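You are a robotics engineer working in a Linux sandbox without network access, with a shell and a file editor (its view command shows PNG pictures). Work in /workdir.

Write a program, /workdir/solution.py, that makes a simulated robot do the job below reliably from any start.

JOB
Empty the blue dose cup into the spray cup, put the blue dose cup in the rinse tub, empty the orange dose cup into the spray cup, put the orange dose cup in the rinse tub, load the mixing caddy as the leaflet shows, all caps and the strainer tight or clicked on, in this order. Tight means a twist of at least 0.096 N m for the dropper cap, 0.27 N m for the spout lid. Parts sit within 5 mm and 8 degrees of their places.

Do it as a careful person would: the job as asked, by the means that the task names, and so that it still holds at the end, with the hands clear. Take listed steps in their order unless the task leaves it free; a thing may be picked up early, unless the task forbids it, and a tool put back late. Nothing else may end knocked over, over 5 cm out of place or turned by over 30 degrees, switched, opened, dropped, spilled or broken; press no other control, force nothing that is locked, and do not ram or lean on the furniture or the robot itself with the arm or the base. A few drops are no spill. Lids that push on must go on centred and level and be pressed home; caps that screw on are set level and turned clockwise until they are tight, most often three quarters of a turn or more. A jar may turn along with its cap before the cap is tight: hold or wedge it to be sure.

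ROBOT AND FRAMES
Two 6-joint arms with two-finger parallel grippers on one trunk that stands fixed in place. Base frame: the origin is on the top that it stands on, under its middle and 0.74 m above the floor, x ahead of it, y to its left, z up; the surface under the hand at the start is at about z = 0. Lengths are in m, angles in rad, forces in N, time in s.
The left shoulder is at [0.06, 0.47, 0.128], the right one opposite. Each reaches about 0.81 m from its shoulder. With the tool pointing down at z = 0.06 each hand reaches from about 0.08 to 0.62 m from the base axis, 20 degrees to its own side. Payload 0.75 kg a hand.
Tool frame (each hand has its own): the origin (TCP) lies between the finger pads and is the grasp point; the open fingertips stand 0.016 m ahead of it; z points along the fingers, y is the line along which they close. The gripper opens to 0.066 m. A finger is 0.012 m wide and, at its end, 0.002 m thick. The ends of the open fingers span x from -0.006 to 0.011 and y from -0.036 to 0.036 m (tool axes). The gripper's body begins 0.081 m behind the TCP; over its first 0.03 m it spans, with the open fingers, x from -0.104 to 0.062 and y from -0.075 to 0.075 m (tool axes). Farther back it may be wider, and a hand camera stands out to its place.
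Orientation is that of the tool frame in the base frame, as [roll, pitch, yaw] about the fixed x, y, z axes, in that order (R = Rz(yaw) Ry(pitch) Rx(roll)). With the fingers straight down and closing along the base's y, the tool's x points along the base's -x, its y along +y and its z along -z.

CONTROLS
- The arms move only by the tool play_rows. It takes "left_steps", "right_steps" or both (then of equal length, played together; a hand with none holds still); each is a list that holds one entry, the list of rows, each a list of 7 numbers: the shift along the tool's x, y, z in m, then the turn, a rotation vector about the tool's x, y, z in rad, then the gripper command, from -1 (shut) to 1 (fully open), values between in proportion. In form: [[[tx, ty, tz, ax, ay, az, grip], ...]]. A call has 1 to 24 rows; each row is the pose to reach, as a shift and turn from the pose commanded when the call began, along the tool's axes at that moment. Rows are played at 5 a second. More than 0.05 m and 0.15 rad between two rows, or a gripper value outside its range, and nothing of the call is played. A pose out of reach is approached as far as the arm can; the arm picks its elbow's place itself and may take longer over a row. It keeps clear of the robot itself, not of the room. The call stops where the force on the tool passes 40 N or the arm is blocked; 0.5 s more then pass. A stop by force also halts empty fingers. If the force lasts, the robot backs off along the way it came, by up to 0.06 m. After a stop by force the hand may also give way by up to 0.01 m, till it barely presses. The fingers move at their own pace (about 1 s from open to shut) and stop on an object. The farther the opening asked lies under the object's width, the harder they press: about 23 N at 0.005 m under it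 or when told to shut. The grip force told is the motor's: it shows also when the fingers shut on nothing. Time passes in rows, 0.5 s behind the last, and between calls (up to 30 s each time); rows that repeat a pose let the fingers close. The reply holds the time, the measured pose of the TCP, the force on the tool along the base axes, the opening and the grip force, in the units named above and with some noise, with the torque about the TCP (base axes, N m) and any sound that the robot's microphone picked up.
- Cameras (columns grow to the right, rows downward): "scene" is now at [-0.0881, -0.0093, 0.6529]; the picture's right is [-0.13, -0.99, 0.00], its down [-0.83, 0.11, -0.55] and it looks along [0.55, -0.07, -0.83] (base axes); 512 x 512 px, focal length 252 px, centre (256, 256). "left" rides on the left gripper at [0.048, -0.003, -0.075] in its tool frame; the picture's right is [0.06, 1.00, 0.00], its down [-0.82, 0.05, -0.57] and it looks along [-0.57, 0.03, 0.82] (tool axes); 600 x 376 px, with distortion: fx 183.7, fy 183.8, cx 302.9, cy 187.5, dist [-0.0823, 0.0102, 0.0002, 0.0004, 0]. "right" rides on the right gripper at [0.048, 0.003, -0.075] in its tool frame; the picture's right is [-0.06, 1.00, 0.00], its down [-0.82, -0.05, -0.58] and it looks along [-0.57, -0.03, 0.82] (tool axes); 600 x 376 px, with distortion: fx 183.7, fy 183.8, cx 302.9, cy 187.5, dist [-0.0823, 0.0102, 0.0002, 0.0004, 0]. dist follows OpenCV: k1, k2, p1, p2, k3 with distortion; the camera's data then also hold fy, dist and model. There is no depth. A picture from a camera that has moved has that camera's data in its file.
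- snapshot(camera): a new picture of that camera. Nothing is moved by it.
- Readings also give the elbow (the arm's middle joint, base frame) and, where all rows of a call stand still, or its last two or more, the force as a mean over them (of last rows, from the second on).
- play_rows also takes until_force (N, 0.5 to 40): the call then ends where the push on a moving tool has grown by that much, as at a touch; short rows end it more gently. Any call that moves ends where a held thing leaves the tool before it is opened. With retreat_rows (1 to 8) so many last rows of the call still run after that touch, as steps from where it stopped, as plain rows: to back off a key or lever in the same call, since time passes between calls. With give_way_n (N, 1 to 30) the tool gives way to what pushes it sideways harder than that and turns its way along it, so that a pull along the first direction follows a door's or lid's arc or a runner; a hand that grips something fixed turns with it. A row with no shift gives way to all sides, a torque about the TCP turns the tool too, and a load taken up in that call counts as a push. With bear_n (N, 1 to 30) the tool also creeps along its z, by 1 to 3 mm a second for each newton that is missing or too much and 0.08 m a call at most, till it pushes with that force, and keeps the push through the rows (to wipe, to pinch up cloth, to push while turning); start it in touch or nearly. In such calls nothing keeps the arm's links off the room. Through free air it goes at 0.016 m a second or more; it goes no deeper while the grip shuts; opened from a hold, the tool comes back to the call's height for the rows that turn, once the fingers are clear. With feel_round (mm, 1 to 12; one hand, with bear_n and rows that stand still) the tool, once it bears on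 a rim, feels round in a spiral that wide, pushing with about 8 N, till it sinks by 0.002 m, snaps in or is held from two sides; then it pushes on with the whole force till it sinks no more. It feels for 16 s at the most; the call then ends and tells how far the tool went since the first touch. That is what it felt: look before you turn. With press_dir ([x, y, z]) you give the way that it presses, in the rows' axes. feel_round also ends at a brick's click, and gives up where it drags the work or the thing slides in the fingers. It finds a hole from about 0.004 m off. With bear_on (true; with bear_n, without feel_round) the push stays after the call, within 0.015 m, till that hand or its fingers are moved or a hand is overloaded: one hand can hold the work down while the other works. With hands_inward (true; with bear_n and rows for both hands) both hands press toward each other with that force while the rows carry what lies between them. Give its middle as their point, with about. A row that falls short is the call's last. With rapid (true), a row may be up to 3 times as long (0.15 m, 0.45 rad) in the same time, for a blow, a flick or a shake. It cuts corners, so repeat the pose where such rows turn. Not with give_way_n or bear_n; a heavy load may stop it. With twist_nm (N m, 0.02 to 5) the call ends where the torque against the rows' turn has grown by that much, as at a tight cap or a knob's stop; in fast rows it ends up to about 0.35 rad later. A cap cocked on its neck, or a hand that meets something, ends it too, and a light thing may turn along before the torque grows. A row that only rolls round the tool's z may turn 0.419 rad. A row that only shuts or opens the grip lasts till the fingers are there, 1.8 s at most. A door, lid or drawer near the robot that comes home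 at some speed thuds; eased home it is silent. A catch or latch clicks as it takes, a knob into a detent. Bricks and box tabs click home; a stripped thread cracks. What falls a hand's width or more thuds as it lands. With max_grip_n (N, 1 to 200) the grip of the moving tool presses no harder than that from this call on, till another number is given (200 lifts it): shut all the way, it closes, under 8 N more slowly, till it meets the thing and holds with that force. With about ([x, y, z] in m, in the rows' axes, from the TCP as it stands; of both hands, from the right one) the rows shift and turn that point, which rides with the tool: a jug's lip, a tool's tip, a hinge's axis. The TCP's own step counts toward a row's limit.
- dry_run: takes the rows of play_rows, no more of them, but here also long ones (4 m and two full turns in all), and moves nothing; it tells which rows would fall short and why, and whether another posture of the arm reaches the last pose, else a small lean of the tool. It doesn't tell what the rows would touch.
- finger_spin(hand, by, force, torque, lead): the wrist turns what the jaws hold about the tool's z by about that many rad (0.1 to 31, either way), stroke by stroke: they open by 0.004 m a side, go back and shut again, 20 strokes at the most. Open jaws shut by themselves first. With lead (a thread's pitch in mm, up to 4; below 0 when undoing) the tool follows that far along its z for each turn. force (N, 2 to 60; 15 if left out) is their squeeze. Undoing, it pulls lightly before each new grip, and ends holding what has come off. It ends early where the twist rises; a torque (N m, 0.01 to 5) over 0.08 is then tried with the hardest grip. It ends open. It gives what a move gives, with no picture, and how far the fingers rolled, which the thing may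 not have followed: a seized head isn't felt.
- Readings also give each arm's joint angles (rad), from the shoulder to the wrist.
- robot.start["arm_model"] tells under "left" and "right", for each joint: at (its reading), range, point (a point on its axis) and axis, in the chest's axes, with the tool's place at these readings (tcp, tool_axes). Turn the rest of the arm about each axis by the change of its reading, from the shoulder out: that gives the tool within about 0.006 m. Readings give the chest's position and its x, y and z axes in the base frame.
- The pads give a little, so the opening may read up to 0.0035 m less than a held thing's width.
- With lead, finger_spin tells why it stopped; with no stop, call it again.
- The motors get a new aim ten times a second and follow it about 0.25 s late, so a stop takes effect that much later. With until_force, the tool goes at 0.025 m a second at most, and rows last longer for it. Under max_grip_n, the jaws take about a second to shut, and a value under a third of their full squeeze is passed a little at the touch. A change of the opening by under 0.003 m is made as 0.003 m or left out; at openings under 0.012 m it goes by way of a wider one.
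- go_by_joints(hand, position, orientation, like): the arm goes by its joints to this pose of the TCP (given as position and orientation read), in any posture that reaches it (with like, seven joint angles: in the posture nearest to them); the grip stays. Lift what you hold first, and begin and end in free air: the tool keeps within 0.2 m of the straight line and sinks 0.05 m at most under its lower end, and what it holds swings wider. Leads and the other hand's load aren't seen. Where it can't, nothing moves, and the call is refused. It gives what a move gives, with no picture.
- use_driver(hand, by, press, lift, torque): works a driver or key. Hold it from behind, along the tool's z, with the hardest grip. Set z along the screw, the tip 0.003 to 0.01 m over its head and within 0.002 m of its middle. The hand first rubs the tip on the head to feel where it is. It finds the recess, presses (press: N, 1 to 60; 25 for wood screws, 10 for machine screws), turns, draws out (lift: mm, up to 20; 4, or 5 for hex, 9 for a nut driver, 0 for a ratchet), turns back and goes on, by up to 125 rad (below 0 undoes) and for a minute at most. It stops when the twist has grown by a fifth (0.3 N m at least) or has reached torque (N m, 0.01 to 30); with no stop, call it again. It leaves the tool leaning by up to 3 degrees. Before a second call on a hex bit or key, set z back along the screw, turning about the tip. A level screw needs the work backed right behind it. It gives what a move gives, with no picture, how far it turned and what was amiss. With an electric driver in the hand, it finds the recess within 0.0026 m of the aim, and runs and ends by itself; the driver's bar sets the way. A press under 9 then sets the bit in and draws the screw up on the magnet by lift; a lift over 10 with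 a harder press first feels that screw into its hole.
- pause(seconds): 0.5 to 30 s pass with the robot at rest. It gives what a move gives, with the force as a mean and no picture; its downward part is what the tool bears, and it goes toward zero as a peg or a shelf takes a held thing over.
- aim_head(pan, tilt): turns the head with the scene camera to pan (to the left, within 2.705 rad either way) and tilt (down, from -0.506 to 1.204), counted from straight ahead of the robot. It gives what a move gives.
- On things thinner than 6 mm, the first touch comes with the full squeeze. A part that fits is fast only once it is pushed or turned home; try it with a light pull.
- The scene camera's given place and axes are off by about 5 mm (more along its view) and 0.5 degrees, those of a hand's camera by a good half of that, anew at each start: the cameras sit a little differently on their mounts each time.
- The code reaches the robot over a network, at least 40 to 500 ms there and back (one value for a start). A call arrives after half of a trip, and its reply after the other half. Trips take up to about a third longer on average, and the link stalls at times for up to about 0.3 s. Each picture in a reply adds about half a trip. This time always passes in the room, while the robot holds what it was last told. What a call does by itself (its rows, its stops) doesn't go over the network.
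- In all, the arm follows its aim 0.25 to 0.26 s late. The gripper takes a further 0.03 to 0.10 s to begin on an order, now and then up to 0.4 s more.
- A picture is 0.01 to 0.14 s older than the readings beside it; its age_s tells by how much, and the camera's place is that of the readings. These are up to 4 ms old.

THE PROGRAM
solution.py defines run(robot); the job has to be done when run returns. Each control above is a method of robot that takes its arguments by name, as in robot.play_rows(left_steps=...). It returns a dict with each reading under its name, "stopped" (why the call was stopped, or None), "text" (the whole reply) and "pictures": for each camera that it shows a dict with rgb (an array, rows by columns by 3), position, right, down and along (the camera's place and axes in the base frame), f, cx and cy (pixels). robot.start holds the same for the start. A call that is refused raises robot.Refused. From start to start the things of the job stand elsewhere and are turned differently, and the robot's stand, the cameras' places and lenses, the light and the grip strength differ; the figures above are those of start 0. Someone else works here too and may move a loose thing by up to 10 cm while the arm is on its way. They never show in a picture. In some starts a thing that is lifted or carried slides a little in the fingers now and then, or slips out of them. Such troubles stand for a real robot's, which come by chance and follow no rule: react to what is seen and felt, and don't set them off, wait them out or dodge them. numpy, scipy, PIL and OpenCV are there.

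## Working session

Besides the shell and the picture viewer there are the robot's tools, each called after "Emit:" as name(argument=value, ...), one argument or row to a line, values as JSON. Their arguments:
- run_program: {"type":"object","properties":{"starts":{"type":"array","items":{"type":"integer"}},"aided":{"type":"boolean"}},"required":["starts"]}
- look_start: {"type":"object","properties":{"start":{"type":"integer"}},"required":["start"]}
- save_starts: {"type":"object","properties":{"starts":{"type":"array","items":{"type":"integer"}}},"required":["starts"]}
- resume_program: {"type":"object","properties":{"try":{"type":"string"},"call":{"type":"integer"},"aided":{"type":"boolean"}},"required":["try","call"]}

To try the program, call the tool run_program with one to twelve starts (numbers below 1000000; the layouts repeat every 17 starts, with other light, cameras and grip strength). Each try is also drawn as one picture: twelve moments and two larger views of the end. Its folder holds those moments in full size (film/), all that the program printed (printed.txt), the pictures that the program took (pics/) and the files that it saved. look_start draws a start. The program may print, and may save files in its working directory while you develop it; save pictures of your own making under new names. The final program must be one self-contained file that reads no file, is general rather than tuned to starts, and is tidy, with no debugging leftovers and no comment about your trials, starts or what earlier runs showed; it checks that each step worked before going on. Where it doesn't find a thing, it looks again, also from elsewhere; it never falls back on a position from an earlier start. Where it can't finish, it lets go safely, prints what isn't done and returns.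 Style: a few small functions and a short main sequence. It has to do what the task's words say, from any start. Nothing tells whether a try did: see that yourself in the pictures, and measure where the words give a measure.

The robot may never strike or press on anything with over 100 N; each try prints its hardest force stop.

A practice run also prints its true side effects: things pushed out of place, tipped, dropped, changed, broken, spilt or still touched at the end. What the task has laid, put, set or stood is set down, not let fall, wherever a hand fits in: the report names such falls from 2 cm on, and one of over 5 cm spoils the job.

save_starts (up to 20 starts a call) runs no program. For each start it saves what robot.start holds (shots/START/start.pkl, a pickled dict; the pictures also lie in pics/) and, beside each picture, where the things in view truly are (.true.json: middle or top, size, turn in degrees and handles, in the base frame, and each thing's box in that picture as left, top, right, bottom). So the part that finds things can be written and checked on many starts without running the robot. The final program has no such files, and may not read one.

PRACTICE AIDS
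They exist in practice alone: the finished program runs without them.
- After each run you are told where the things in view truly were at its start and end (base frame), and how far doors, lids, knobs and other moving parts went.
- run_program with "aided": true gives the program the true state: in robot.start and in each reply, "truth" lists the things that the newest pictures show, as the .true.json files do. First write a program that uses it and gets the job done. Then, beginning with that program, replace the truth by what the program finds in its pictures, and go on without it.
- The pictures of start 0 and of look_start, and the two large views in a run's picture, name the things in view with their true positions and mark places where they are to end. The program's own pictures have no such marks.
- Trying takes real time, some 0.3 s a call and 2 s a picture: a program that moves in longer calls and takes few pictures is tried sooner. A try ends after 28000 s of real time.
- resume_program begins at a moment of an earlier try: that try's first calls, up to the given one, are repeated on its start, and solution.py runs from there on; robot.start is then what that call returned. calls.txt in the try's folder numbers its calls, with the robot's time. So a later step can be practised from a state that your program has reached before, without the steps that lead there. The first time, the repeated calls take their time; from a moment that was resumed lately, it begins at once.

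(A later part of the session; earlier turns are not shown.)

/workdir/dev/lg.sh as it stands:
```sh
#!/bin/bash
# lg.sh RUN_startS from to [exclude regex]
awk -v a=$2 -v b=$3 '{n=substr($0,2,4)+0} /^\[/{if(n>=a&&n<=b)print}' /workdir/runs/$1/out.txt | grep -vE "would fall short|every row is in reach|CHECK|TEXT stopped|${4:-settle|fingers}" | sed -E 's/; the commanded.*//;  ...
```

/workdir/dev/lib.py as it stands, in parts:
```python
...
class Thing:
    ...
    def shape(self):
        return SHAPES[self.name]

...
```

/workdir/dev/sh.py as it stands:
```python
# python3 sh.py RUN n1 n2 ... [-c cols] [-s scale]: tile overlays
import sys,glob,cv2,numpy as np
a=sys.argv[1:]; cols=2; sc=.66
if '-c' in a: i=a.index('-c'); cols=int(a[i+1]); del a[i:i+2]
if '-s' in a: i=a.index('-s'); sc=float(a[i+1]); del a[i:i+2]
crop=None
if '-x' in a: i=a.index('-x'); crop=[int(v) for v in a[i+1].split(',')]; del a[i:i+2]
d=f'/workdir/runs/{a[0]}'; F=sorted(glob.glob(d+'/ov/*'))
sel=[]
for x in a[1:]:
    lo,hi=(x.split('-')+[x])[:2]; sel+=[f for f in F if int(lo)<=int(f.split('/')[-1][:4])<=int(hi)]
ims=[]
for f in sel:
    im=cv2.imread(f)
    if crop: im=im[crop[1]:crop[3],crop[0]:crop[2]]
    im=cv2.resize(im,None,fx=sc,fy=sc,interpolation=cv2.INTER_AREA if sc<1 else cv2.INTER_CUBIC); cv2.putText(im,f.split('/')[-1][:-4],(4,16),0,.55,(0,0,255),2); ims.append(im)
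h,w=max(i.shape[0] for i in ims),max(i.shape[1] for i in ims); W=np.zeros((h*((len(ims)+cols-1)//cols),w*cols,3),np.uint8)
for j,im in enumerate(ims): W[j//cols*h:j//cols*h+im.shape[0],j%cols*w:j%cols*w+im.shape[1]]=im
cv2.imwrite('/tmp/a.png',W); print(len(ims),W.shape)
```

View /tmp/a.png

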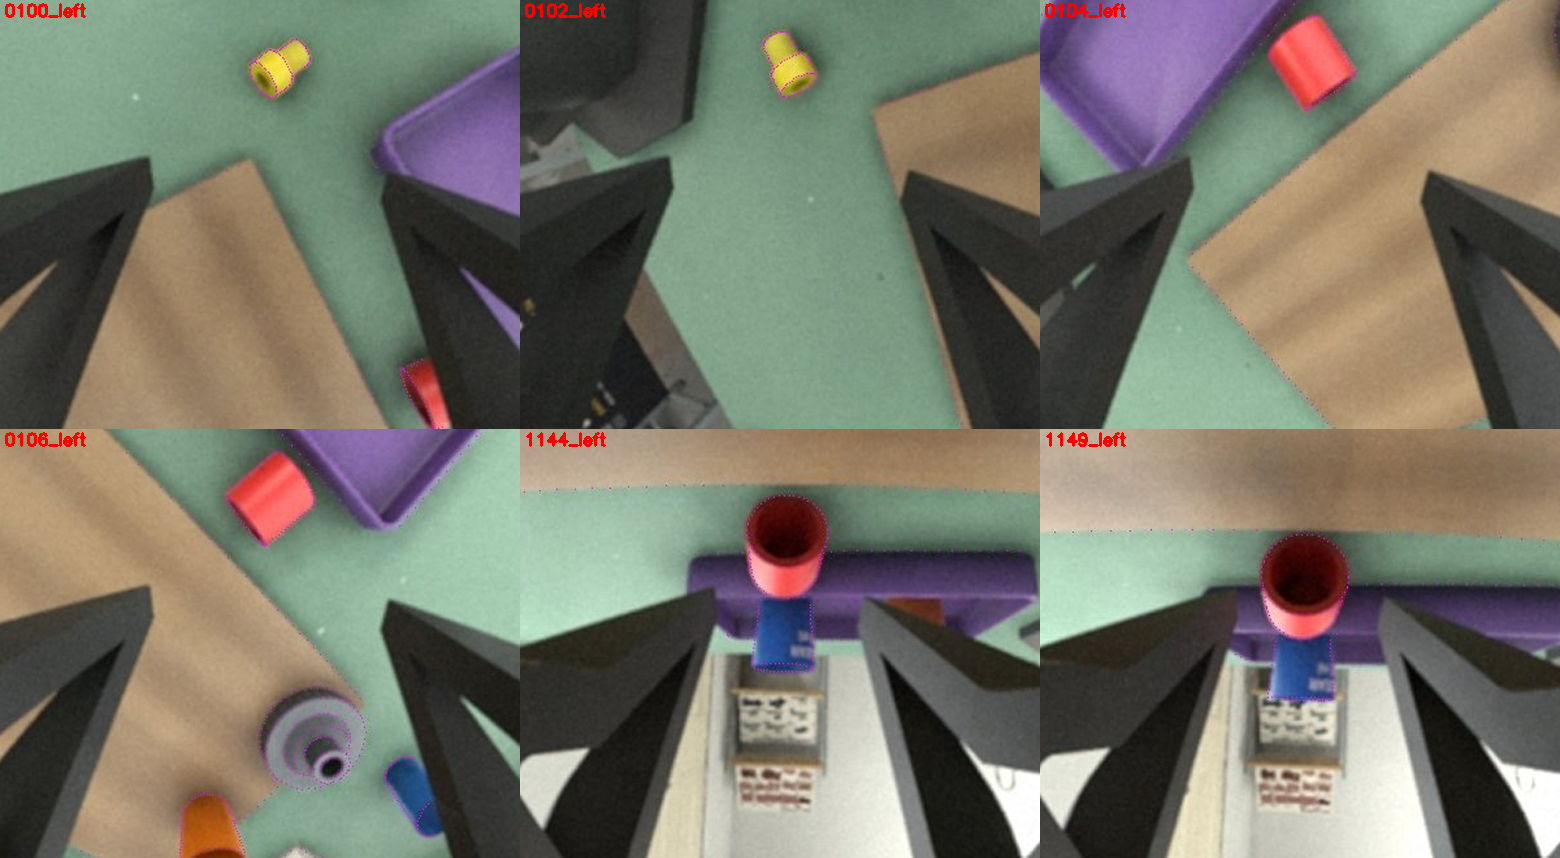

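```bash
cd /workdir/dev; python3 sh.py 041_start22 108 111 -c 2 -s 2.2 -x 300,100,620,380; cp /tmp/a.png /tmp/b.png; python3 sh.py 041_start21 68 117 124 -c 3 -s 1.6 -x 300,100,620,380; python3 -c "
import cv2,numpy as np
a=cv2.imread('/tmp/b.png');b=cv2.imread('/tmp/a.png');w=max(a.shape[1],b.shape[1])
cv2.imwrite('/tmp/a.png',np.vstack([np.pad(x,((0,0),(0,w-x.shape[1]),(0,0))) for x in (a,b)]))"; sed -n '/^def viewpoints/,$p' ../src/p5_motion.py
```

```text
2 (616, 1408, 3)
1 (448, 1536, 3)
def viewpoints(world, arm, target, distance, earlier, side):
    """Joint readings from which the hand's camera sees a point, from a given side, and if possible unlike earlier ones."""
    tilt, heading, roll, farther = grid(np.array([5, 20, 35, 50, 62, 75]) * DEG, np.arange(0, 360, 30) * DEG,
                                        np.arange(0, 360, 45) * DEG, [1, 1.4, 2]).T
    q = arm.joints_to(shift(*target) @ turn(Z, heading) @ turn(Y, np.pi - tilt) @ turn(Z, roll) @ shift(-0.02, 0, -distance * farther))
    costs = effort(arm.q, q) + 8 * farther + np.where((limit_room(q) > 0.05) & (np.abs(q[:, 3::2]) < (1.7, 2.3)).all(-1), 0, np.inf)
    if side is not None:
        costs[unit(arm.camera_at(q)[:, :3, 3] - target) @ side < 0.65] = np.inf
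    if len(earlier):
        costs -= 2 * norm(q[:, None] - np.array(earlier)).min(-1).clip(0, 1.5)
    bodies = [(shape, pose) for shape, pose in world.bodies() + arm.partner.bodies()
              if shape.distance(carry(inverse(pose), target[None])) > 0.012]
    for candidate in q[cheapest(costs)]:
        if not hidden(arm.camera_at(candidate)[:3, 3], target[None], bodies, 0.01)[0] and room(world, arm, candidate) > 0.02:
            yield candidate
```

View /tmp/a.png

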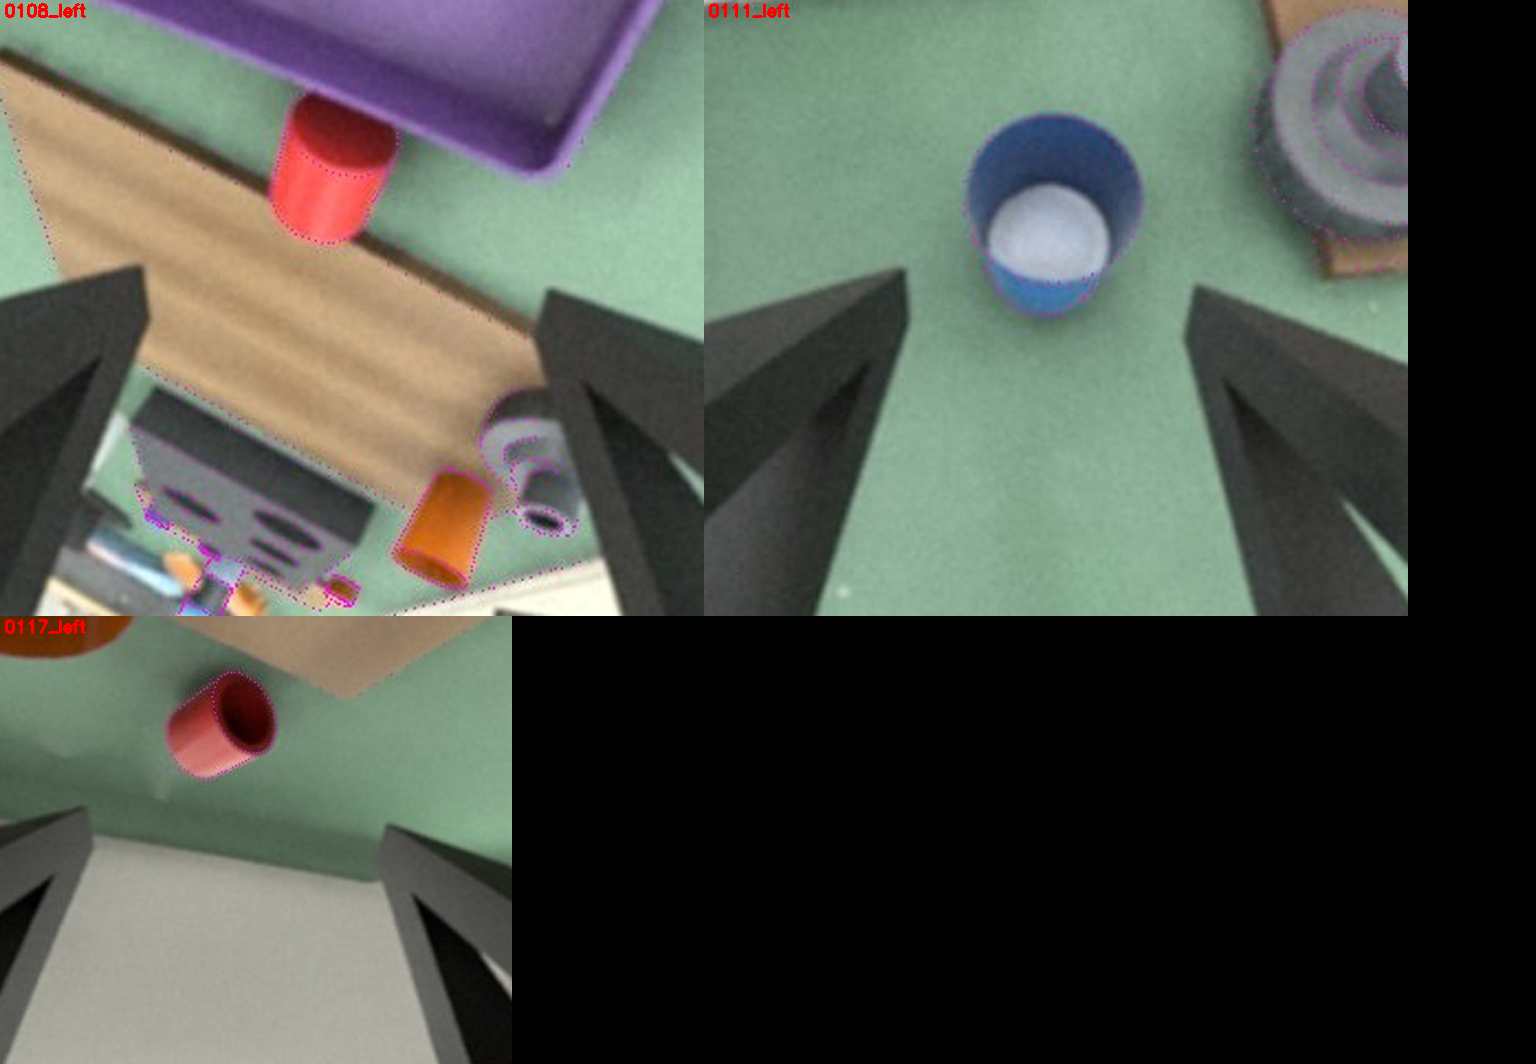

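```bash
cd /workdir/dev; W=150 ./lg.sh 041_start22 1243 1820 "settle|fingers|look |lower|-> False" | head -70; sed -n '/^class Lathe/,/^class Block/p' ../src/p2_shapes.py
```

```text
[1243] TROUBLE the dust cap does not go onto its place
[1243] recover keep_load=1
[1247] find capped spray cup
[1247] inspect capped spray cup
[1251] -> 1.111
[1251] INSPECTED capped spray cup 1.11 agree 0.78 rate 0.22 base [ -4.9 -2.6 -12.5]
[1252] set_down dust cap seat(capped spray cup,[0.305 0.001 0.105])
[1361] TROUBLE the dust cap does not go onto its place
[1361] recover keep_load=2
[1365] find capped spray cup
[1365] inspect capped spray cup
[1369] -> 1.12
[1369] INSPECTED capped spray cup 1.12 agree 0.79 rate 0.23 base [ -4.2 -2.4 -12.5]
[1370] set_down dust cap seat(capped spray cup,[0.305 0.001 0.105])
[1457] TROUBLE the dust cap does not go onto its place
[1457] recover keep_load=0
[1459] park dust cap
[1459] stopover dust cap 0
[1459] -> (seat(None,[0.21 0.12 0. ]),..)
[1470] let_go dust cap
[1473] TEXT left hand out of reach, approached as far as the arm can: row 5 (row 5: the arm would meet the robot's body; short by 0.006 m and 0.017 ra
[1474] STOPPED stopped (left hand): the arm was blocked (hand on the robot's body)
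[1474] TEXT stops so far: 1
[1474] TROUBLE the left arm was stopped: out of reach
[1474] find capped spray cup
[1475] TEXT stops so far: 1
[1476] TEXT stops so far: 1
[1476] inspect capped spray cup
[1477] TEXT stops so far: 1
[1479] TEXT stops so far: 1
[1480] -> 1.071
[1480] INSPECTED capped spray cup 1.07 agree 0.74 rate 0.28 base [ -4.5 -1.7 -12.8]
[1481] TEXT stops so far: 1
[1482] TEXT stops so far: 1
[1482] pick dust cap hold(left,grip(w27,l-12),1)
[1482] approach dust cap hold(left,grip(w27,l-12),1)
[1483] TEXT stops so far: 1
[1485] TEXT stops so far: 1
[1486] TEXT stops so far: 1
[1487] TEXT stops so far: 1
[1488] TEXT stops so far: 1
[1490] TEXT stops so far: 1
[1491] TEXT stops so far: 1
[1492] TEXT stops so far: 1
[1493] TEXT stops so far: 1
[1494] set_down dust cap seat(capped spray cup,[0.305 0. 0.105])
[1495] TEXT stops so far: 1
[1497] TEXT stops so far: 1
[1498] TEXT stops so far: 1
[1499] TEXT stops so far: 1
[1501] TEXT stops so far: 1
[1502] TEXT stops so far: 1
[1503] TEXT stops so far: 1
[1504] TEXT stops so far: 1
[1505] TEXT stops so far: 1
[1506] TEXT stops so far: 1
[1507] TEXT stops so far: 1
[1508] TEXT stops so far: 1
[1509] TEXT stops so far: 1
[1511] TEXT stops so far: 1
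[1512] TEXT stops so far: 1
[1514] TEXT stops so far: 1
[1515] TEXT stops so far: 1
[1516] TEXT stops so far: 1
[1517] TEXT stops so far: 1
[1518] TEXT stops so far: 1
[1519] TEXT stops so far: 1
[1520] TEXT stops so far: 1
[1521] TEXT stops so far: 1
[1522] TEXT stops so far: 1
class Lathe:
    """A round shape with its foot at z = 0.

    The profile runs up the outside as (radius, height, rounding, colour from here on), in mm.
    """

    CELL, BORDER = 0.25 * MM, 0.05

    def __init__(self, *profile):
        corners = np.array([row[:2] for row in profile], float) * MM
        rings = [(*corners[0], profile[0][3], False)]
        for i, (_, _, rounding, colour) in enumerate(profile[1:-1], 1):
            before, after = unit(corners[i] - corners[i - 1]), unit(corners[i + 1] - corners[i])
            marked = colour != rings[-1][2] or (before @ after < 0.7 and rounding < 2)
            if rounding:
                start, end = corners[i] - rounding * MM * before, corners[i] + rounding * MM * after
                middle = 0.2 * (start + end) + 0.6 * corners[i]
                rings += [(*start, rings[-1][2], False), (*middle, colour, marked), (*end, colour, False)]
            else:
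                rings.append((*corners[i], colour, marked))
        rings.append((*corners[-1], OTHER, False))
        self.r, self.z, self.colours, self.marked = map(np.array, zip(*rings))
        self.radius, self.height = self.r.max(), self.z.max()
        self.middle, self.reach = UP * self.height / 2, np.hypot(self.radius, self.height / 2)
        storeys = np.linspace(0, self.height, int(self.height / 0.012) + 2)[1:-1]
        r, z = np.r_[self.r, np.interp(storeys, self.z, self.r)], np.r_[self.z, storeys]
        self.skin = (r[:, None, None] * circle(12) + z[:, None, None] * UP).reshape(-1, 3)
        tilts = np.arange(70, 110) * DEG
        heights = (np.outer(np.sin(tilts), self.r) - np.outer(np.cos(tilts), self.z - self.height / 2)).max(-1)
        self.lying_tilt, self.lying_height = tilts[heights.argmin()], heights.min()
        self.field, self.opaque = self.distance_map(), self

    def distance_map(self):
        cells = np.stack([self.r, self.z + self.BORDER], -1) / self.CELL
        size = (np.array([self.height + 2 * self.BORDER, self.radius + self.BORDER]) / self.CELL).astype(int)
        solid = cv2.fillPoly(np.zeros(size, np.uint8), [cells.round().astype(np.int32)], 1)
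        return self.CELL * (cv2.distanceTransform(1 - solid, cv2.DIST_L2, 5) - cv2.distanceTransform(solid, cv2.DIST_L2, 5))

    def distance(self, points):
        rows = np.clip((points[..., 2] + self.BORDER) / self.CELL + 0.5, 0, self.field.shape[0] - 1)
        columns = np.minimum(norm(points[..., :2]) / self.CELL + 0.5, self.field.shape[1] - 1)
        return self.field[rows.astype(int), columns.astype(int)]

    def outline(self, eye):
        """Rims, creases and side lines as an eye sees them, the hidden ones included."""
        step = unit(np.stack([np.diff(self.r), np.diff(self.z)], -1))
        radial = circle(48)
        points = self.r[:, None, None] * radial + self.z[:, None, None] * UP
        runs = step[:, :1, None] * radial + step[:, 1:, None] * UP
        normals = step[:, 1:, None] * radial - step[:, :1, None] * UP
        facing = (normals * (eye - points[:-1])).sum(-1) > 0
        convex = step[:-1, 0] * step[1:, 1] - step[:-1, 1] * step[1:, 0] > -1e-6
        below, above = facing[:-1], facing[1:]
        i, k = np.nonzero(((below != above) & convex[:, None]) | (below & above & self.marked[1:-1, None]))
        from_below = below[i, k]
        rims = edges(points[i + 1, k], np.cross(UP, radial[k]), np.where(from_below[:, None], runs[i, k], -runs[i + 1, k]),
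                     self.colours[i + ~from_below], np.where(from_below & above[i, k], self.colours[i + 1], OTHER))
        return np.concatenate([rims, self.side_lines(eye, step)])

    def facing(self, poses, eye):
        """The same poses, spun so that their x points toward the eye."""
        return along(poses[:, :3, 3], poses[:, :3, 2], eye - poses[:, :3, 3])

    def side_lines(self, eye, step):
        way = np.r_[0, np.cumsum(np.hypot(np.diff(self.r), np.diff(self.z)))]
        spots = np.arange(MM, way[-1], min(self.radius / 8, 3 * MM))
        band = np.searchsorted(way, spots) - 1
        r, z, (dr, dz) = np.interp(spots, way, self.r), np.interp(spots, way, self.z), step[band].T
        cosine = (r + dr * (eye[2] - z) / np.maximum(dz, 1e-6)) / (norm(eye[:2]) + 1e-9)
        seen = np.tile(np.nonzero((dz > 0.3) & (np.abs(cosine) < 0.97))[0], 2)
        angle = np.arctan2(eye[1], eye[0]) + np.arccos(cosine[seen]) * np.repeat([1, -1], len(seen) // 2)
        radial = np.stack([np.cos(angle), np.sin(angle), 0 * angle], -1)
        r, z, dr, dz = (value[seen, None] for value in (r, z, dr, dz))
        return edges(r * radial + z * UP, dr * radial + dz * UP, dz * radial - dr * UP, self.colours[band[seen]], OTHER)


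class ClearCup(Lathe):
    """A cup of which mostly the white paint in it shows."""

    def __init__(self, radius, height, level):
        super().__init__((0, 0, 0, CLEAR), (radius, 0, 1, CLEAR), (radius, height, 0, CLEAR), (0, height, 0, CLEAR))
        self.opaque = Lathe((0, 0, 0, WHITE), (radius - 0.3, 0, 2, WHITE), (radius - 0.3, level, 0, WHITE), (0, level, 0, WHITE))

    def outline(self, eye):
        paint, wall = self.opaque.outline(eye), super().outline(eye)
        depth = self.opaque.height - paint["point"][:, 2]
        paint["liquid"] = depth < 1e-6
        return np.concatenate([paint[paint["liquid"] | (depth > 0.006)], wall[wall["point"][:, 2] > self.opaque.height + 0.015]])


class Capped(Lathe):
    """A jar with a cap that reaches down to a height."""

    def __init__(self, jar, cap, foot):
        rings = [ring for ring in zip(jar.r, jar.z, jar.colours) if ring[1] < foot] + [(jar.r[-2], foot, cap.colours[0])]
        rings += list(zip(cap.r, foot + cap.z, cap.colours))[1:]
        super().__init__(*((r / MM, z / MM, 0, colour) for r, z, colour in rings))
        self.jar, self.cap, self.foot = jar, cap, foot

    def outline(self, eye):
        jar, cap = self.jar.outline(eye), self.cap.outline(eye - UP * self.foot)
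        cap["point"] += UP * self.foot
        return np.concatenate([jar[jar["point"][:, Z] < self.foot], cap])


class Block:
```

```bash
cd /workdir; cat src/p5_motion.py | sed -n 1,205p
```

```text
# ---------------------------------------------------------------- moving an arm

STIFFNESS = np.array([43, 265, 227, 10, 37, 10])
HOME = np.array([0, -0.45, 1.65, 0, 1.9, 0])


def subdivided(waypoints, pace):
    """The joint waypoints after the first, with more between them so that the tool steps no farther than the pace."""
    steps = []
    for start, end in zip(waypoints[:-1], waypoints[1:]):
        tools = link_poses(np.linspace(start, end, 9))[2]
        ways = gap(tools[:-1], tools[1:])
        count = 8 * max(norm(ways[:, :3]).max(), norm(ways[:, 3:]).max() / 3, np.abs(end - start).max() / 50) / pace
        steps.append(np.linspace(start, end, int(count) + 2)[1:])
    return np.concatenate(steps)


def straight(start, end, spacing=0.01):
    """Poses on the straight way from one pose to another, the first left out."""
    way = gap(start, end)
    count = int(max(norm(way[:3]), norm(way[3:]) / 8) / spacing) + 1
    return start @ nudge(np.linspace(0, 1, count + 1)[1:, None] * way)


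def told_tool(reply, side):
    return pose_of(reply[side + "_position"], Rotation.from_euler("xyz", reply[side + "_orientation"]).as_matrix())


class Arm(ArmModel):
    """Drives an arm so that it comes to rest where it should, in spite of its joints' friction."""

    def __init__(self, robot, belief, name):
        super().__init__(belief, name, inverse(told_tool(robot.start, name)) @ told_camera(robot.start["pictures"][name]))
        self.robot, self.opening, self.learned, self.snaps = robot, OPENING, np.zeros((2, 6)), 0
        self.read(robot.start)
        self.partner = self.command = self.stopped = self.grip = None

    def read(self, reply):
        self.q = joints_for(inverse(self.told_shoulder) @ told_tool(reply, self.name))
        self.width, self.reply = reply[self.name + "_width"], reply
        self.snaps += "snap" in reply["text"].partition("heard:")[2]

    def nominal_tool(self, q):
        return self.told_shoulder @ link_poses(q)[2]

    def take_command(self):
        """Makes the robot's commanded pose known again by commanding the pose that the arm has."""
        self.command = np.minimum(self.q, JOINTS_HIGH + 0.03)
        tool = self.nominal_tool(self.command)
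        with suppress(self.robot.Refused):
            self.read(self.robot.go_by_joints(hand=self.name, position=tool[:3, 3].tolist(), like=self.reply[self.name + "_joint angles"],
                                              orientation=Rotation.from_matrix(tool[:3, :3]).as_euler("xyz").tolist()))

    def send(self, commands, **options):
        """Plays joint commands as rows; false if the robot stopped on the way."""
        commands = subdivided([self.command, *commands], 0.044)
        for first in range(0, len(commands), 24):
            batch = commands[first:first + 24]
            rows = np.c_[gap(self.nominal_tool(self.command), self.nominal_tool(batch)), np.full(len(batch), 2 * self.opening / OPENING - 1)]
            self.read(self.robot.play_rows(**{self.name + "_steps": [rows.tolist()]}, **options))
            self.partner.read(self.reply)
            self.command = batch[-1]
            if self.reply["stopped"] or "out of reach" in self.reply["text"]:
                self.stopped = self.reply["stopped"] or "out of reach"
                self.take_command()
                return False
        return True

    def is_allowed(self, tool, opening, spare):
        """Asks whether the robot would let the hand take a pose near its own body, with some room to spare."""
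        hand = self.bodies(self.joints_to(tool), opening)[:-2]
        if min(clearance(carry(pose, shape.skin), FIXTURES).min() for shape, pose in hand) > 0.039:
            return True
        if abs(self.width - opening) > 4 * MM:
            self.set_fingers(opening)
        nearer = shift(*spare * unit((self.told_shoulder - tool)[:3, 3] * (1, 1, 0))) @ tool
        row = [*gap(self.nominal_tool(self.command), self.nominal_tool(self.joints_to(nearer))), 2 * opening / OPENING - 1]
        return "no clear posture" not in self.robot.dry_run(**{self.name + "_steps": [[row]]})["text"]

    def lead(self, q, way):
        """How far a command has to lie beyond each joint to move it down (-1), to hold it (0) or to move it up (1)."""
        shoulder = max(0.015 * np.sin(q[1] + q[2]) + 0.018 * np.sin(q[1] + UPPER_BEND), 0.004)
        sag = np.array([0, -shoulder, -0.008, 0, 0, 0]) + self.learned[0]
        friction = np.array([0.003, 0.9 * shoulder, 0.008, 0.002, 0.003, 0.003]) + self.learned[1]
        return sag + way * friction

    def jacobian(self):
        """Shift and turn of the TCP, in the base's axes, for each joint."""
        tools = self.nominal_tool(self.q + 1e-6 * np.eye(7, 6))
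        return np.kron(np.eye(2), tools[-1, :3, :3]) @ gap(tools[-1], tools[:-1]).T / 1e-6

    def follow(self, waypoints, pace=0.035, free=True, push=None, **options):
        """Goes through joint waypoints. In free air it learns the friction; in touch it can keep pushing with a force."""
        bias = 0 if push is None else self.jacobian()[:3].T @ push / STIFFNESS
        least = np.array([0.5, 0.7, 0.7, 1, 1, 2]) * (0.001 if push is None else 0.004)
        way, previous, commands = np.zeros(6), self.q, []
        for q in subdivided([self.q, *waypoints], pace):
            moves = np.abs(q - previous) > least
            way, previous = np.where(moves, np.sign(q - previous), way), np.where(moves, q, previous)
            commands.append(q + self.lead(q, way) + bias)
        arrived = self.send(commands + commands[-1:] * 2 + [q + self.lead(q, 0) + bias], **options)
        if arrived and free and push is None:
            self.learned = np.clip(self.learned + np.array([0.3 * way ** 2, 0.12 * way]) * (q - self.q), [[-0.04], [-0.003]], [[0.04], [0.004]])
        return arrived

    def go(self, waypoints, pace, **options):
        if not self.follow(waypoints, pace, **options):
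            raise Trouble(f"the {self.name} arm was stopped: {self.stopped}")

    def glide(self, tool, pace=0.02, **options):
        """Moves the tool on a straight line."""
        path = self.joints_to(straight(self.tool, tool, min(pace, 0.01)))
        if (limit_room(path) < -0.05).any():
            raise Trouble(f"the {self.name} arm cannot reach there")
        self.go(path, pace, **options)

    def settle(self, tool, tolerance, point=(0, 0, 0), pace=0.02):
        """Goes straight to a pose and corrects until a point of the tool is near enough to where it should be; height counts half."""
        for _ in range(6):
            self.glide(tool, pace)
            miss = carry(self.tool, np.array([point])) - carry(tool, np.array([point]))
            if norm(miss[0] * (1, 1, 0.5)) < tolerance and norm(gap(tool, self.tool)[3:]) < 15 * tolerance:
                break

    def set_fingers(self, opening, force=200):
        self.opening = np.clip(opening, 0, OPENING)
        self.send([self.command] * 4, max_grip_n=force)


def limit_room(q):
    """How far joints stay inside their limits; an elbow that is too straight counts less, as it hardly moves the hand."""
    over_low = np.maximum(q - JOINTS_LOW, (q - JOINTS_LOW) * (1, 1, 0.25, 1, 1, 1))
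    return np.minimum(over_low, JOINTS_HIGH - q).min(-1)


def room(world, arm, q, width=None, load=None, without=()):
    """For each set of joint readings, the gap between the arm, with a load (thing, pose in the tool), and all else."""
    bodies = arm.bodies(q, max(arm.width, arm.opening) if width is None else width)[:-1]
    points = [carry(pose, shape.skin) for shape, pose in bodies]
    padding = [np.full(len(shape.skin), 0 if i < len(FINGERS) else 5 * MM) for i, (shape, _) in enumerate(bodies)]
    without = [*without, world.load_of(arm)]
    if load:
        points.append(carry(arm.tool_at(q) @ load[1], load[0].shape.skin))
        padding.append(np.zeros(len(load[0].shape.skin)))
        without.append(load[0])
    points = np.concatenate(points, -2)
    gaps = np.minimum(clearance(points, world.bodies(without) + arm.partner.bodies()), points[..., 2] - world.unseen_height)
    return (np.minimum(gaps, TABLE_HIGH[0] - points[..., 0]) - np.concatenate(padding)).min(-1)


def effort(start, end):
    return norm((end - start) * (1, 1, 0.8, 0.4, 0.4, 0.2))


def levelled(arm, path, load_pose):
    """A joint path with the tool turned as little as is needed to keep its load upright."""
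    tools = arm.tool_at(path)
    loads = tools @ load_pose
    righting = Rotation.from_rotvec(unit(np.cross(loads[:, :3, 2], UP)) * tilt_of(loads)[:, None])
    return arm.joints_to(pose_of(tools[:, :3, 3], righting.as_matrix() @ tools[:, :3, :3]))


def detours(arm, goal):
    """Ways round, the short ones first: up from the start, in toward the arm's easy reach, and out and down to the goal."""
    random, ends, routes = np.random.default_rng(0), arm.tool_at(np.array([arm.q, goal])), []
    shoulder = arm.told_shoulder[:3, 3]
    easy = shoulder + 0.36 * unit((ends[:, :3, 3].mean(0) - shoulder) * (1, 1, 0)) + 0.08 * UP
    for _ in range(300):
        lifted = shift(z=random.uniform(0, 0.16, 2)) @ ends
        drawn_in = shift(*(random.random() * (random.normal(easy, 0.05) - lifted[:, :3, 3])).T) @ lifted
        stops = arm.joints_to(np.array([lifted[0], *drawn_in, lifted[1]]))
        routes.append([q for q in stops if random.random() < 0.65 and limit_room(q) > -0.05] or [HOME])
    yield from sorted(routes, key=lambda route: effort(np.array([arm.q, *route]), np.array([*route, goal])).sum())


def plan_path(world, arm, goal, load, wanted):
    """A joint path to a goal that keeps a cup upright and, but for its ends, keeps a wanted gap to everything."""
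    if limit_room(goal) < -0.05:
        return None
    margin = room(world, arm, np.array([arm.q, goal]), load=load) - 2 * MM
    if margin[1] < -8 * MM:
        return None
    for route in chain([[]], detours(arm, goal)):
        path = subdivided([arm.q, *route, goal], 0.02)
        if load and load[0].name in OPEN_CUPS:
            path = levelled(arm, path, load[1])
            if limit_room(path).min() < -0.05 or np.abs(np.diff([arm.q, *path], axis=0)).max() > 0.5:
                continue
        places = arm.tool_at(path)[:, :3, 3]
        from_ends = norm(places[:, None] - [arm.tool[:3, 3], places[-1]])
        needed = np.minimum((margin + 0.2 * np.maximum(from_ends - 0.01, 0)).min(-1), wanted)
        if all((room(world, arm, path[first::4], load=load) >= needed[first::4]).all() for first in range(min(4, len(path)))):
            return path if load and load[0].name in OPEN_CUPS else [*route, goal]
    return None


def travel(world, arm, *goals):
    """Moves an arm by its joints, round all that stands in the way, to the first of some goals that it can get to."""
    load = world.load_of(arm) and (world.load_of(arm), world.load_of(arm).local_pose)
    for wanted, goal in product((0.02, 0.007), goals):
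        path = plan_path(world, arm, goal, load, wanted)
        if path is not None:
            return arm.go(path, 0.022 if load or wanted < 0.02 else 0.035)
```

```bash
cd /workdir/dev; python3 sh.py 041_start22 1044 1050 1054 1056 -c 2 -s 0.85; W=170 ./lg.sh 041_start22 1039 1057 xxx; for d in /workdir/runs/041_start*; do echo $(basename $d) $(awk '/STEP 15/{print p; exit} /look /{p=$0}' $d/out.txt | sed -E 's/dtool \[[^]]*\]//; s/  +/ /g'); done
```

```text
4 (958, 1530, 3)
[1039] look right spo_lid:83
[1039] stroke 3 grip(w60,l-0) resisted True cap [302.8 2.4 98.6] tilt 0.3 ([0.298, 0.0, 0.098], 156.0, 0, [0.081, 0.115]) ([0.298, 0.0, 0.05], -3.0, 0, [0.009, 0.091])
[1042] fingers right (0.066) -> 0.066 0.1 moved [ 0.1 -0.1 -0.4]
[1044] look right spo_lid:91
[1048] fingers left (0.066) -> 0.066 0.1 moved [0. 0. 0.]
[1050] look left caddy:14 cup_boa:10 spr_cup:87(6.4,2.3) spo_lid:82(6.7,1.3)
[1052] STEP 15 keep the spray cup in the caddy real 2320
[1052] find caddy
[1052] inspect caddy
[1054] look left cap_spr:48(6.5,2.9)
[1056] look left cap_spr:45
[1056] -> 0.9239
[1056] INSPECTED caddy 0.92 agree 0.92 rate 0.38 [-4.1 -2.6 0. ]
[1057] pick capped spray cup hold(right,grip(w20,l-0),1)
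[1057] approach capped spray cup hold(right,grip(w20,l-0),1)
041_start20 [ 979] look right caddy:39 cup_boa:35 bot_boa:10 cap_glo:41 spr_cup:86(6.0,3.0) spo_lid:65(7.9,1.7)
041_start21 [ 945] look left spr_cup:92(5.2,4.6) spo_lid:84
041_start22 [1050] look left caddy:14 cup_boa:10 spr_cup:87(6.4,2.3) spo_lid:82(6.7,1.3)
041_start28 [1022] look right cup_boa:44 bot_boa:56(1.4,0.4) spr_cup:74(2.0,0.5) spo_lid:84(1.4,0.1)
041_start29 [ 878] look left spr_cup:83(4.5,1.7) spo_lid:78(4.4,1.0)
041_start31 [1059] look left cap_glo:60(3.2,2.6) spr_cup:62(5.5,4.9) spo_lid:76(1.2,0.2)
041_start32 [1054] look right bot_boa:44 cap_glo:71(2.9,0.7) cap_pai:48 spr_cup:82(5.7,1.0) spo_lid:74(5.3,0.7)
041_start33
041_start34 [1216] look left spr_cup:92(5.5,0.6) spo_lid:81(7.8,1.0)
041_start35 [ 867] look left spr_cup:95(1.9,1.3) spo_lid:80(2.4,0.4)
041_start40 [1090] look right cap_red:48 cap_pai:49 spr_cup:90(2.1,3.2) spo_lid:89
041_start42 [1113] look left spr_cup:87(2.0,1.4) spo_lid:81
```

View /tmp/a.png

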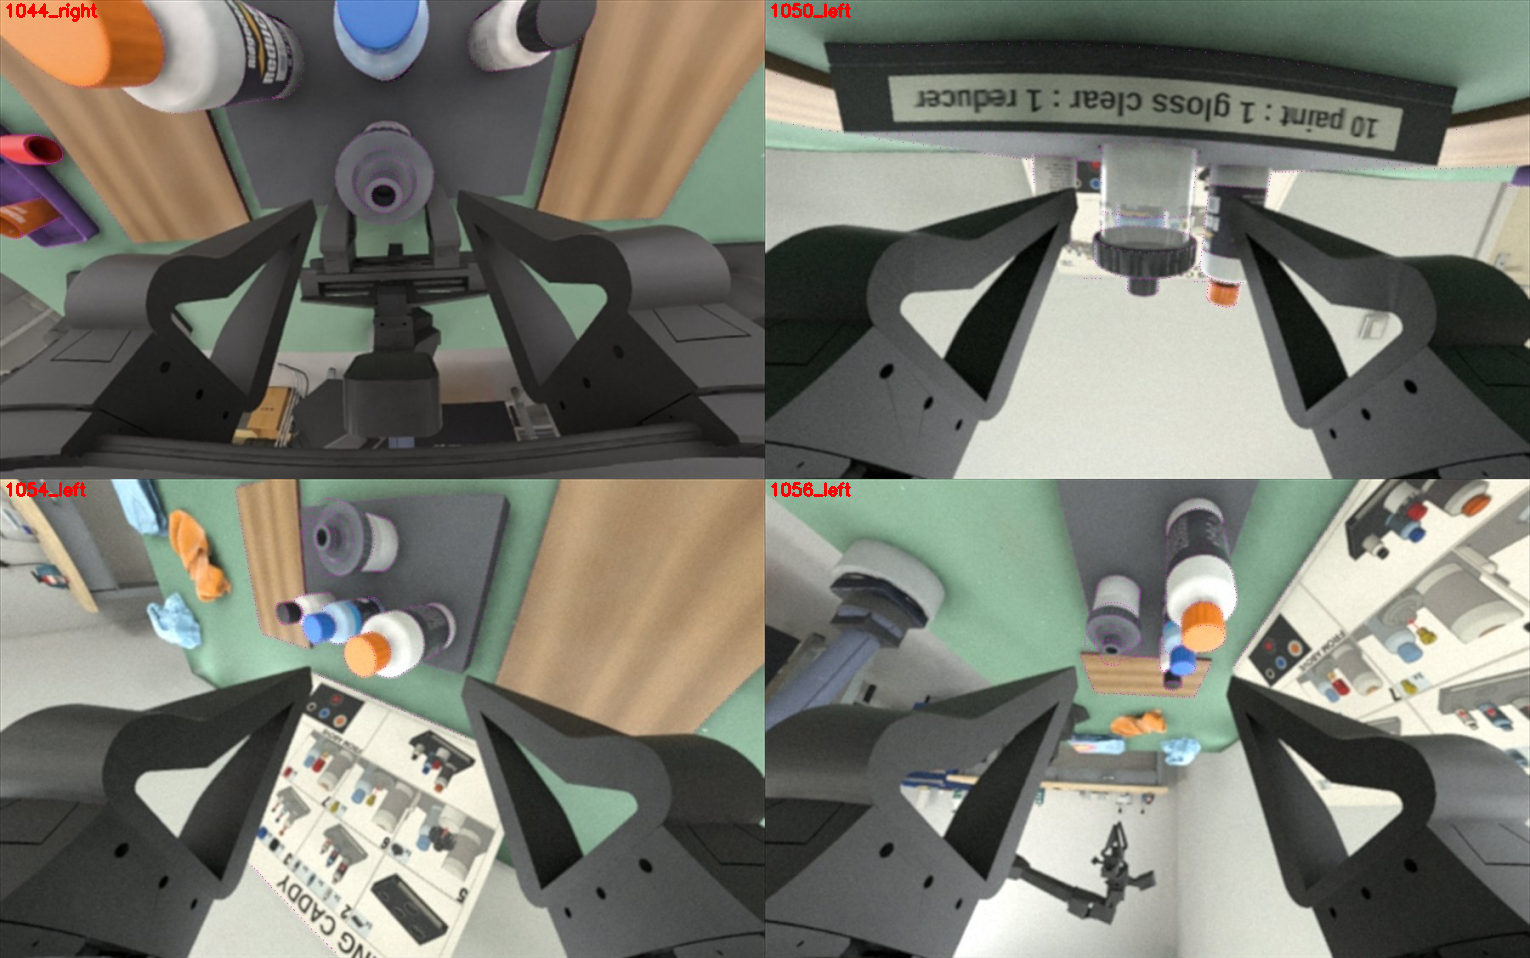

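```bash
cd /workdir/dev; W=150 ./lg.sh 041_start40 216 470 "settle|fingers|brightness|inspect|-> [01]\.|look [a-z]* *$" | head -120
```

```text
[ 216] STEP 4 put the reducer in the caddy real 640
[ 216] stopover reducer ..
[ 216] -> (seat(None,[ 0.264 -0.04 0.026]),..)
[ 216] pick reducer hold(right,grip(w51,l115),1)
[ 216] approach reducer hold(right,grip(w51,l115),1)
[ 219] look right reduc:91
[ 222] look right reduc:90 gloss:0
[ 231] look right reduc:92(1.5,0.4)
[ 231] stopover reducer ..
[ 231] -> (seat(None,[ 0.264 -0.04 0.026]),..)
[ 231] set_down reducer seat(None,[ 0.264 -0.04 0.026])
[ 235] look right reduc:88(13.0,11.2)
[ 235] lower reducer seat(None,[ 0.264 -0.04 0.026])
[ 244] -> False
[ 246] look right caddy:21 reduc:21
[ 246] TROUBLE the reducer is not where it was
[ 246] recover keep_load=1
[ 248] look right reduc:36
[ 248] stopover reducer ..
[ 248] -> (seat(None,[ 0.264 -0.04 0.026]),..)
[ 248] set_down reducer seat(None,[ 0.264 -0.04 0.026])
[ 250] look right caddy:42 reduc:38
[ 250] TROUBLE the reducer is not where it was
[ 250] recover keep_load=2
[ 252] look right reduc:45(10.2,6.0)
[ 252] stopover reducer ..
[ 252] -> (seat(None,[ 0.264 -0.04 0.026]),..)
[ 252] set_down reducer seat(None,[ 0.264 -0.04 0.026])
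[ 252] TROUBLE the right arm cannot bring the reducer to its place
[ 252] recover keep_load=0
[ 252] park reducer
[ 252] stopover reducer 0
[ 252] -> (seat(None,[ 0.19 -0.026 0.026]),..)
[ 254] lower reducer seat(None,[ 0.19 -0.026 0.02 ])
[ 261] -> True
[ 261] let_go reducer
[ 265] look right reduc:87(6.9,1.6)
[ 266] find reducer
[ 268] look right 
[ 270] look right 
[ 270] INSPECTED reducer 0.89 agree 0.89 rate 0.63 [-3.3 1.6 -0.5]
[ 272] pick reducer hold(right,grip(w51,l70),1)
[ 272] approach reducer hold(right,grip(w51,l70),1)
[ 274] look right reduc:93 blu_dos:0 ora_dos:38 dus_cap:0
[ 276] look right reduc:83 blu_dos:0 ora_dos:41 dus_cap:0
[ 282] look right cup_boa:48 rin_tub:48 reduc:88 blu_dos:0 dus_cap:0
[ 282] set_down reducer seat(caddy,[0.378 0.028 0.008])
[ 285] look right caddy:78 rin_tub:84(1.5,1.7) reduc:61
[ 290] look left reduc:91
[ 290] lower reducer seat(caddy,[0.378 0.028 0.008])
[ 298] -> True
[ 298] let_go reducer caddy
[ 302] look right rin_tub:83(1.0,0.0) reduc:62(2.6,0.9)
[ 305] STEP 5 put the gloss in the caddy real 947
[ 305] pick gloss hold(right,grip(w21,l-0),1)
[ 305] approach gloss hold(right,grip(w21,l-0),1)
[ 307] look right rin_tub:24 gloss:73 strai:0
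[ 309] look right gloss:81 strai:11
[ 316] look right gloss:78 strai:9
[ 316] set_down gloss seat(caddy,[ 0.378 -0.056 0.008])
[ 317] STOPPED row 4 (right hand): the held thing left the tool
[ 318] TROUBLE the right arm was stopped: row 4 (right hand): the held thing left the tool
[ 318] recover keep_load=1
[ 319] find caddy
[ 321] look right reduc:96(1.1,0.4) gloss:5
[ 323] look right 
[ 323] INSPECTED caddy 0.99 agree 0.99 rate 0.81 [-3.8 1.4 0. ]
[ 323] find rinse tub
[ 327] look left rin_tub:93(0.1,1.5)
[ 329] look left 
[ 329] INSPECTED rinse tub 0.90 agree 0.90 rate 0.95 [-4. -1.2 0.3]
[ 329] find gloss
[ 332] look right rin_tub:47 gloss:5 strai:42
[ 334] look right gloss:2
[ 334] reconsidered gloss [ 0.361 -0.277 0.008] 0 -> [ 0.344 -0.321 0.008] 0
[ 334] INSPECTED gloss 0.82 agree 0.82 rate 0.44 [-3.4 2. 0. ]
[ 335] pick gloss hold(right,grip(w21,l-0),1)
[ 335] approach gloss hold(right,grip(w21,l-0),1)
[ 337] look right rin_tub:20 gloss:75 strai:5
[ 340] look right gloss:80 strai:10
[ 346] look right gloss:78 strai:18
[ 346] set_down gloss seat(caddy,[ 0.378 -0.056 0.008])
[ 348] look right caddy:99 gloss:92
[ 352] look left gloss:86
[ 352] lower gloss seat(caddy,[ 0.378 -0.056 0.008])
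[ 361] -> True
[ 361] let_go gloss caddy
[ 365] look right gloss:85(1.5,0.3)
[ 368] STEP 6 put the paint in the caddy real 1062
[ 368] find strainer
[ 370] look left ora_dos:45
[ 372] look left 
[ 372] INSPECTED strainer 0.94 agree 0.94 rate 0.87 [-4.6 -0.2 -0.7]
[ 373] stopover paint ..
[ 373] -> (seat(None,[ 0.238 -0.1 0.018]),..)
[ 380] pick paint hold(right,grip(w36,l115),1)
[ 380] approach paint hold(right,grip(w36,l115),1)
[ 382] look right paint:96
[ 385] look right paint:97
[ 389] look right paint:80
[ 389] stopover paint ..
[ 389] -> (seat(None,[ 0.238 -0.16 0.018]),..)
[ 389] set_down paint seat(None,[ 0.238 -0.16 0.018])
[ 391] look right paint:84
[ 391] lower paint seat(None,[ 0.238 -0.16 0.018])
[ 394] -> True
[ 394] let_go paint
[ 398] look right paint:97(3.6,0.2)
[ 399] pick paint hold(right,grip(w36,l50),1)
[ 399] approach paint hold(right,grip(w36,l50),1)
[ 401] look right cup_boa:45 paint:93
[ 404] look right cup_boa:38 paint:92
[ 413] look right paint:90
[ 413] set_down paint seat(caddy,[ 0.377 -0.132 0.008])
[ 414] STOPPED row 5 (right hand): the held thing left the tool
[ 415] TROUBLE the right arm was stopped: row 5 (right hand): the held thing left the tool
[ 415] recover keep_load=1
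[ 416] find caddy
[ 418] look right paint:6
[ 420] look right paint:52(10.7,0.3)
```

```bash
cd /workdir/dev; W=150 ./lg.sh 041_start34 412 470 "settle|fingers|brightness|inspect|-> [01]\.|look [a-z]* *$" | head -30; grep -E "ora_cap:(2[5-9]|[34][0-9])" /workdir/runs/041_start42/out.txt | sed -E 's/dtool \[[^]]*\]//; s/  +/ /g' | cut -c1-120 | sed -n '1p;5p;9p;13p;17p;21p'; python3 sh.py 041_start34 422 -c 1 -s 1.0; cp /tmp/a.png /tmp/b.png
```

```text
[ 412] STEP 7 screw the orange cap on the reducer real 1160
[ 412] find dust cap
[ 414] look left 
[ 416] look left 
[ 416] INSPECTED dust cap 0.96 agree 0.96 rate 0.95 [-6. -2.9 -0.1]
[ 416] find_open_end dust cap
[ 418] look left dus_cap:96
[ 419] make_room reducer function
[ 419] plan_twist (3.803,hold(left,grip(w51,l-80),1),hold(right,grip(w29,l-10),11))
[ 419] pick orange cap hold(right,grip(w29,l45),1)
[ 419] approach orange cap hold(right,grip(w29,l45),1)
[ 422] look right ora_cap:26
[ 422] TROUBLE the orange cap is not where it was
[ 422] recover keep_load=1
[ 424] find reducer
[ 426] look right 
[ 428] look right 
[ 428] INSPECTED reducer 1.20 agree 0.87 rate 0.44 base [-4.4 -0.3 -0.8]
[ 428] find orange cap
[ 431] look right ora_cap:65(1.4,5.7)
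[ 433] look right ora_cap:56(4.6,0.4)
[ 433] INSPECTED orange cap 0.49 agree 0.49 rate 0.50 [181.5 261.7 -4.6]
[ 437] look right 
[ 439] look right 
[ 442] look right ora_cap:45
[ 444] look right ora_cap:63(9.7,4.5) dus_cap:45
[ 444] reconsidered orange cap [ 0.339 -0.697 0.016] 98 -> [ 0.394 -0.545 0.015] 90
[ 446] look right ora_cap:32
[ 448] look right ora_cap:33
[ 448] reconsidered orange cap [ 0.394 -0.545 0.015] 90 -> [ 0.39 -0.55 0.015] 92
[ 72] look left ora_cap:41
[ 129] look right ora_cap:44
[ 155] look right ora_cap:35
[ 179] look right ora_cap:42(4.3,0.6)
[ 262] look left ora_cap:35
[ 587] look left reduc:84(3.0,1.5) ora_cap:49
1 (564, 900, 3)
```

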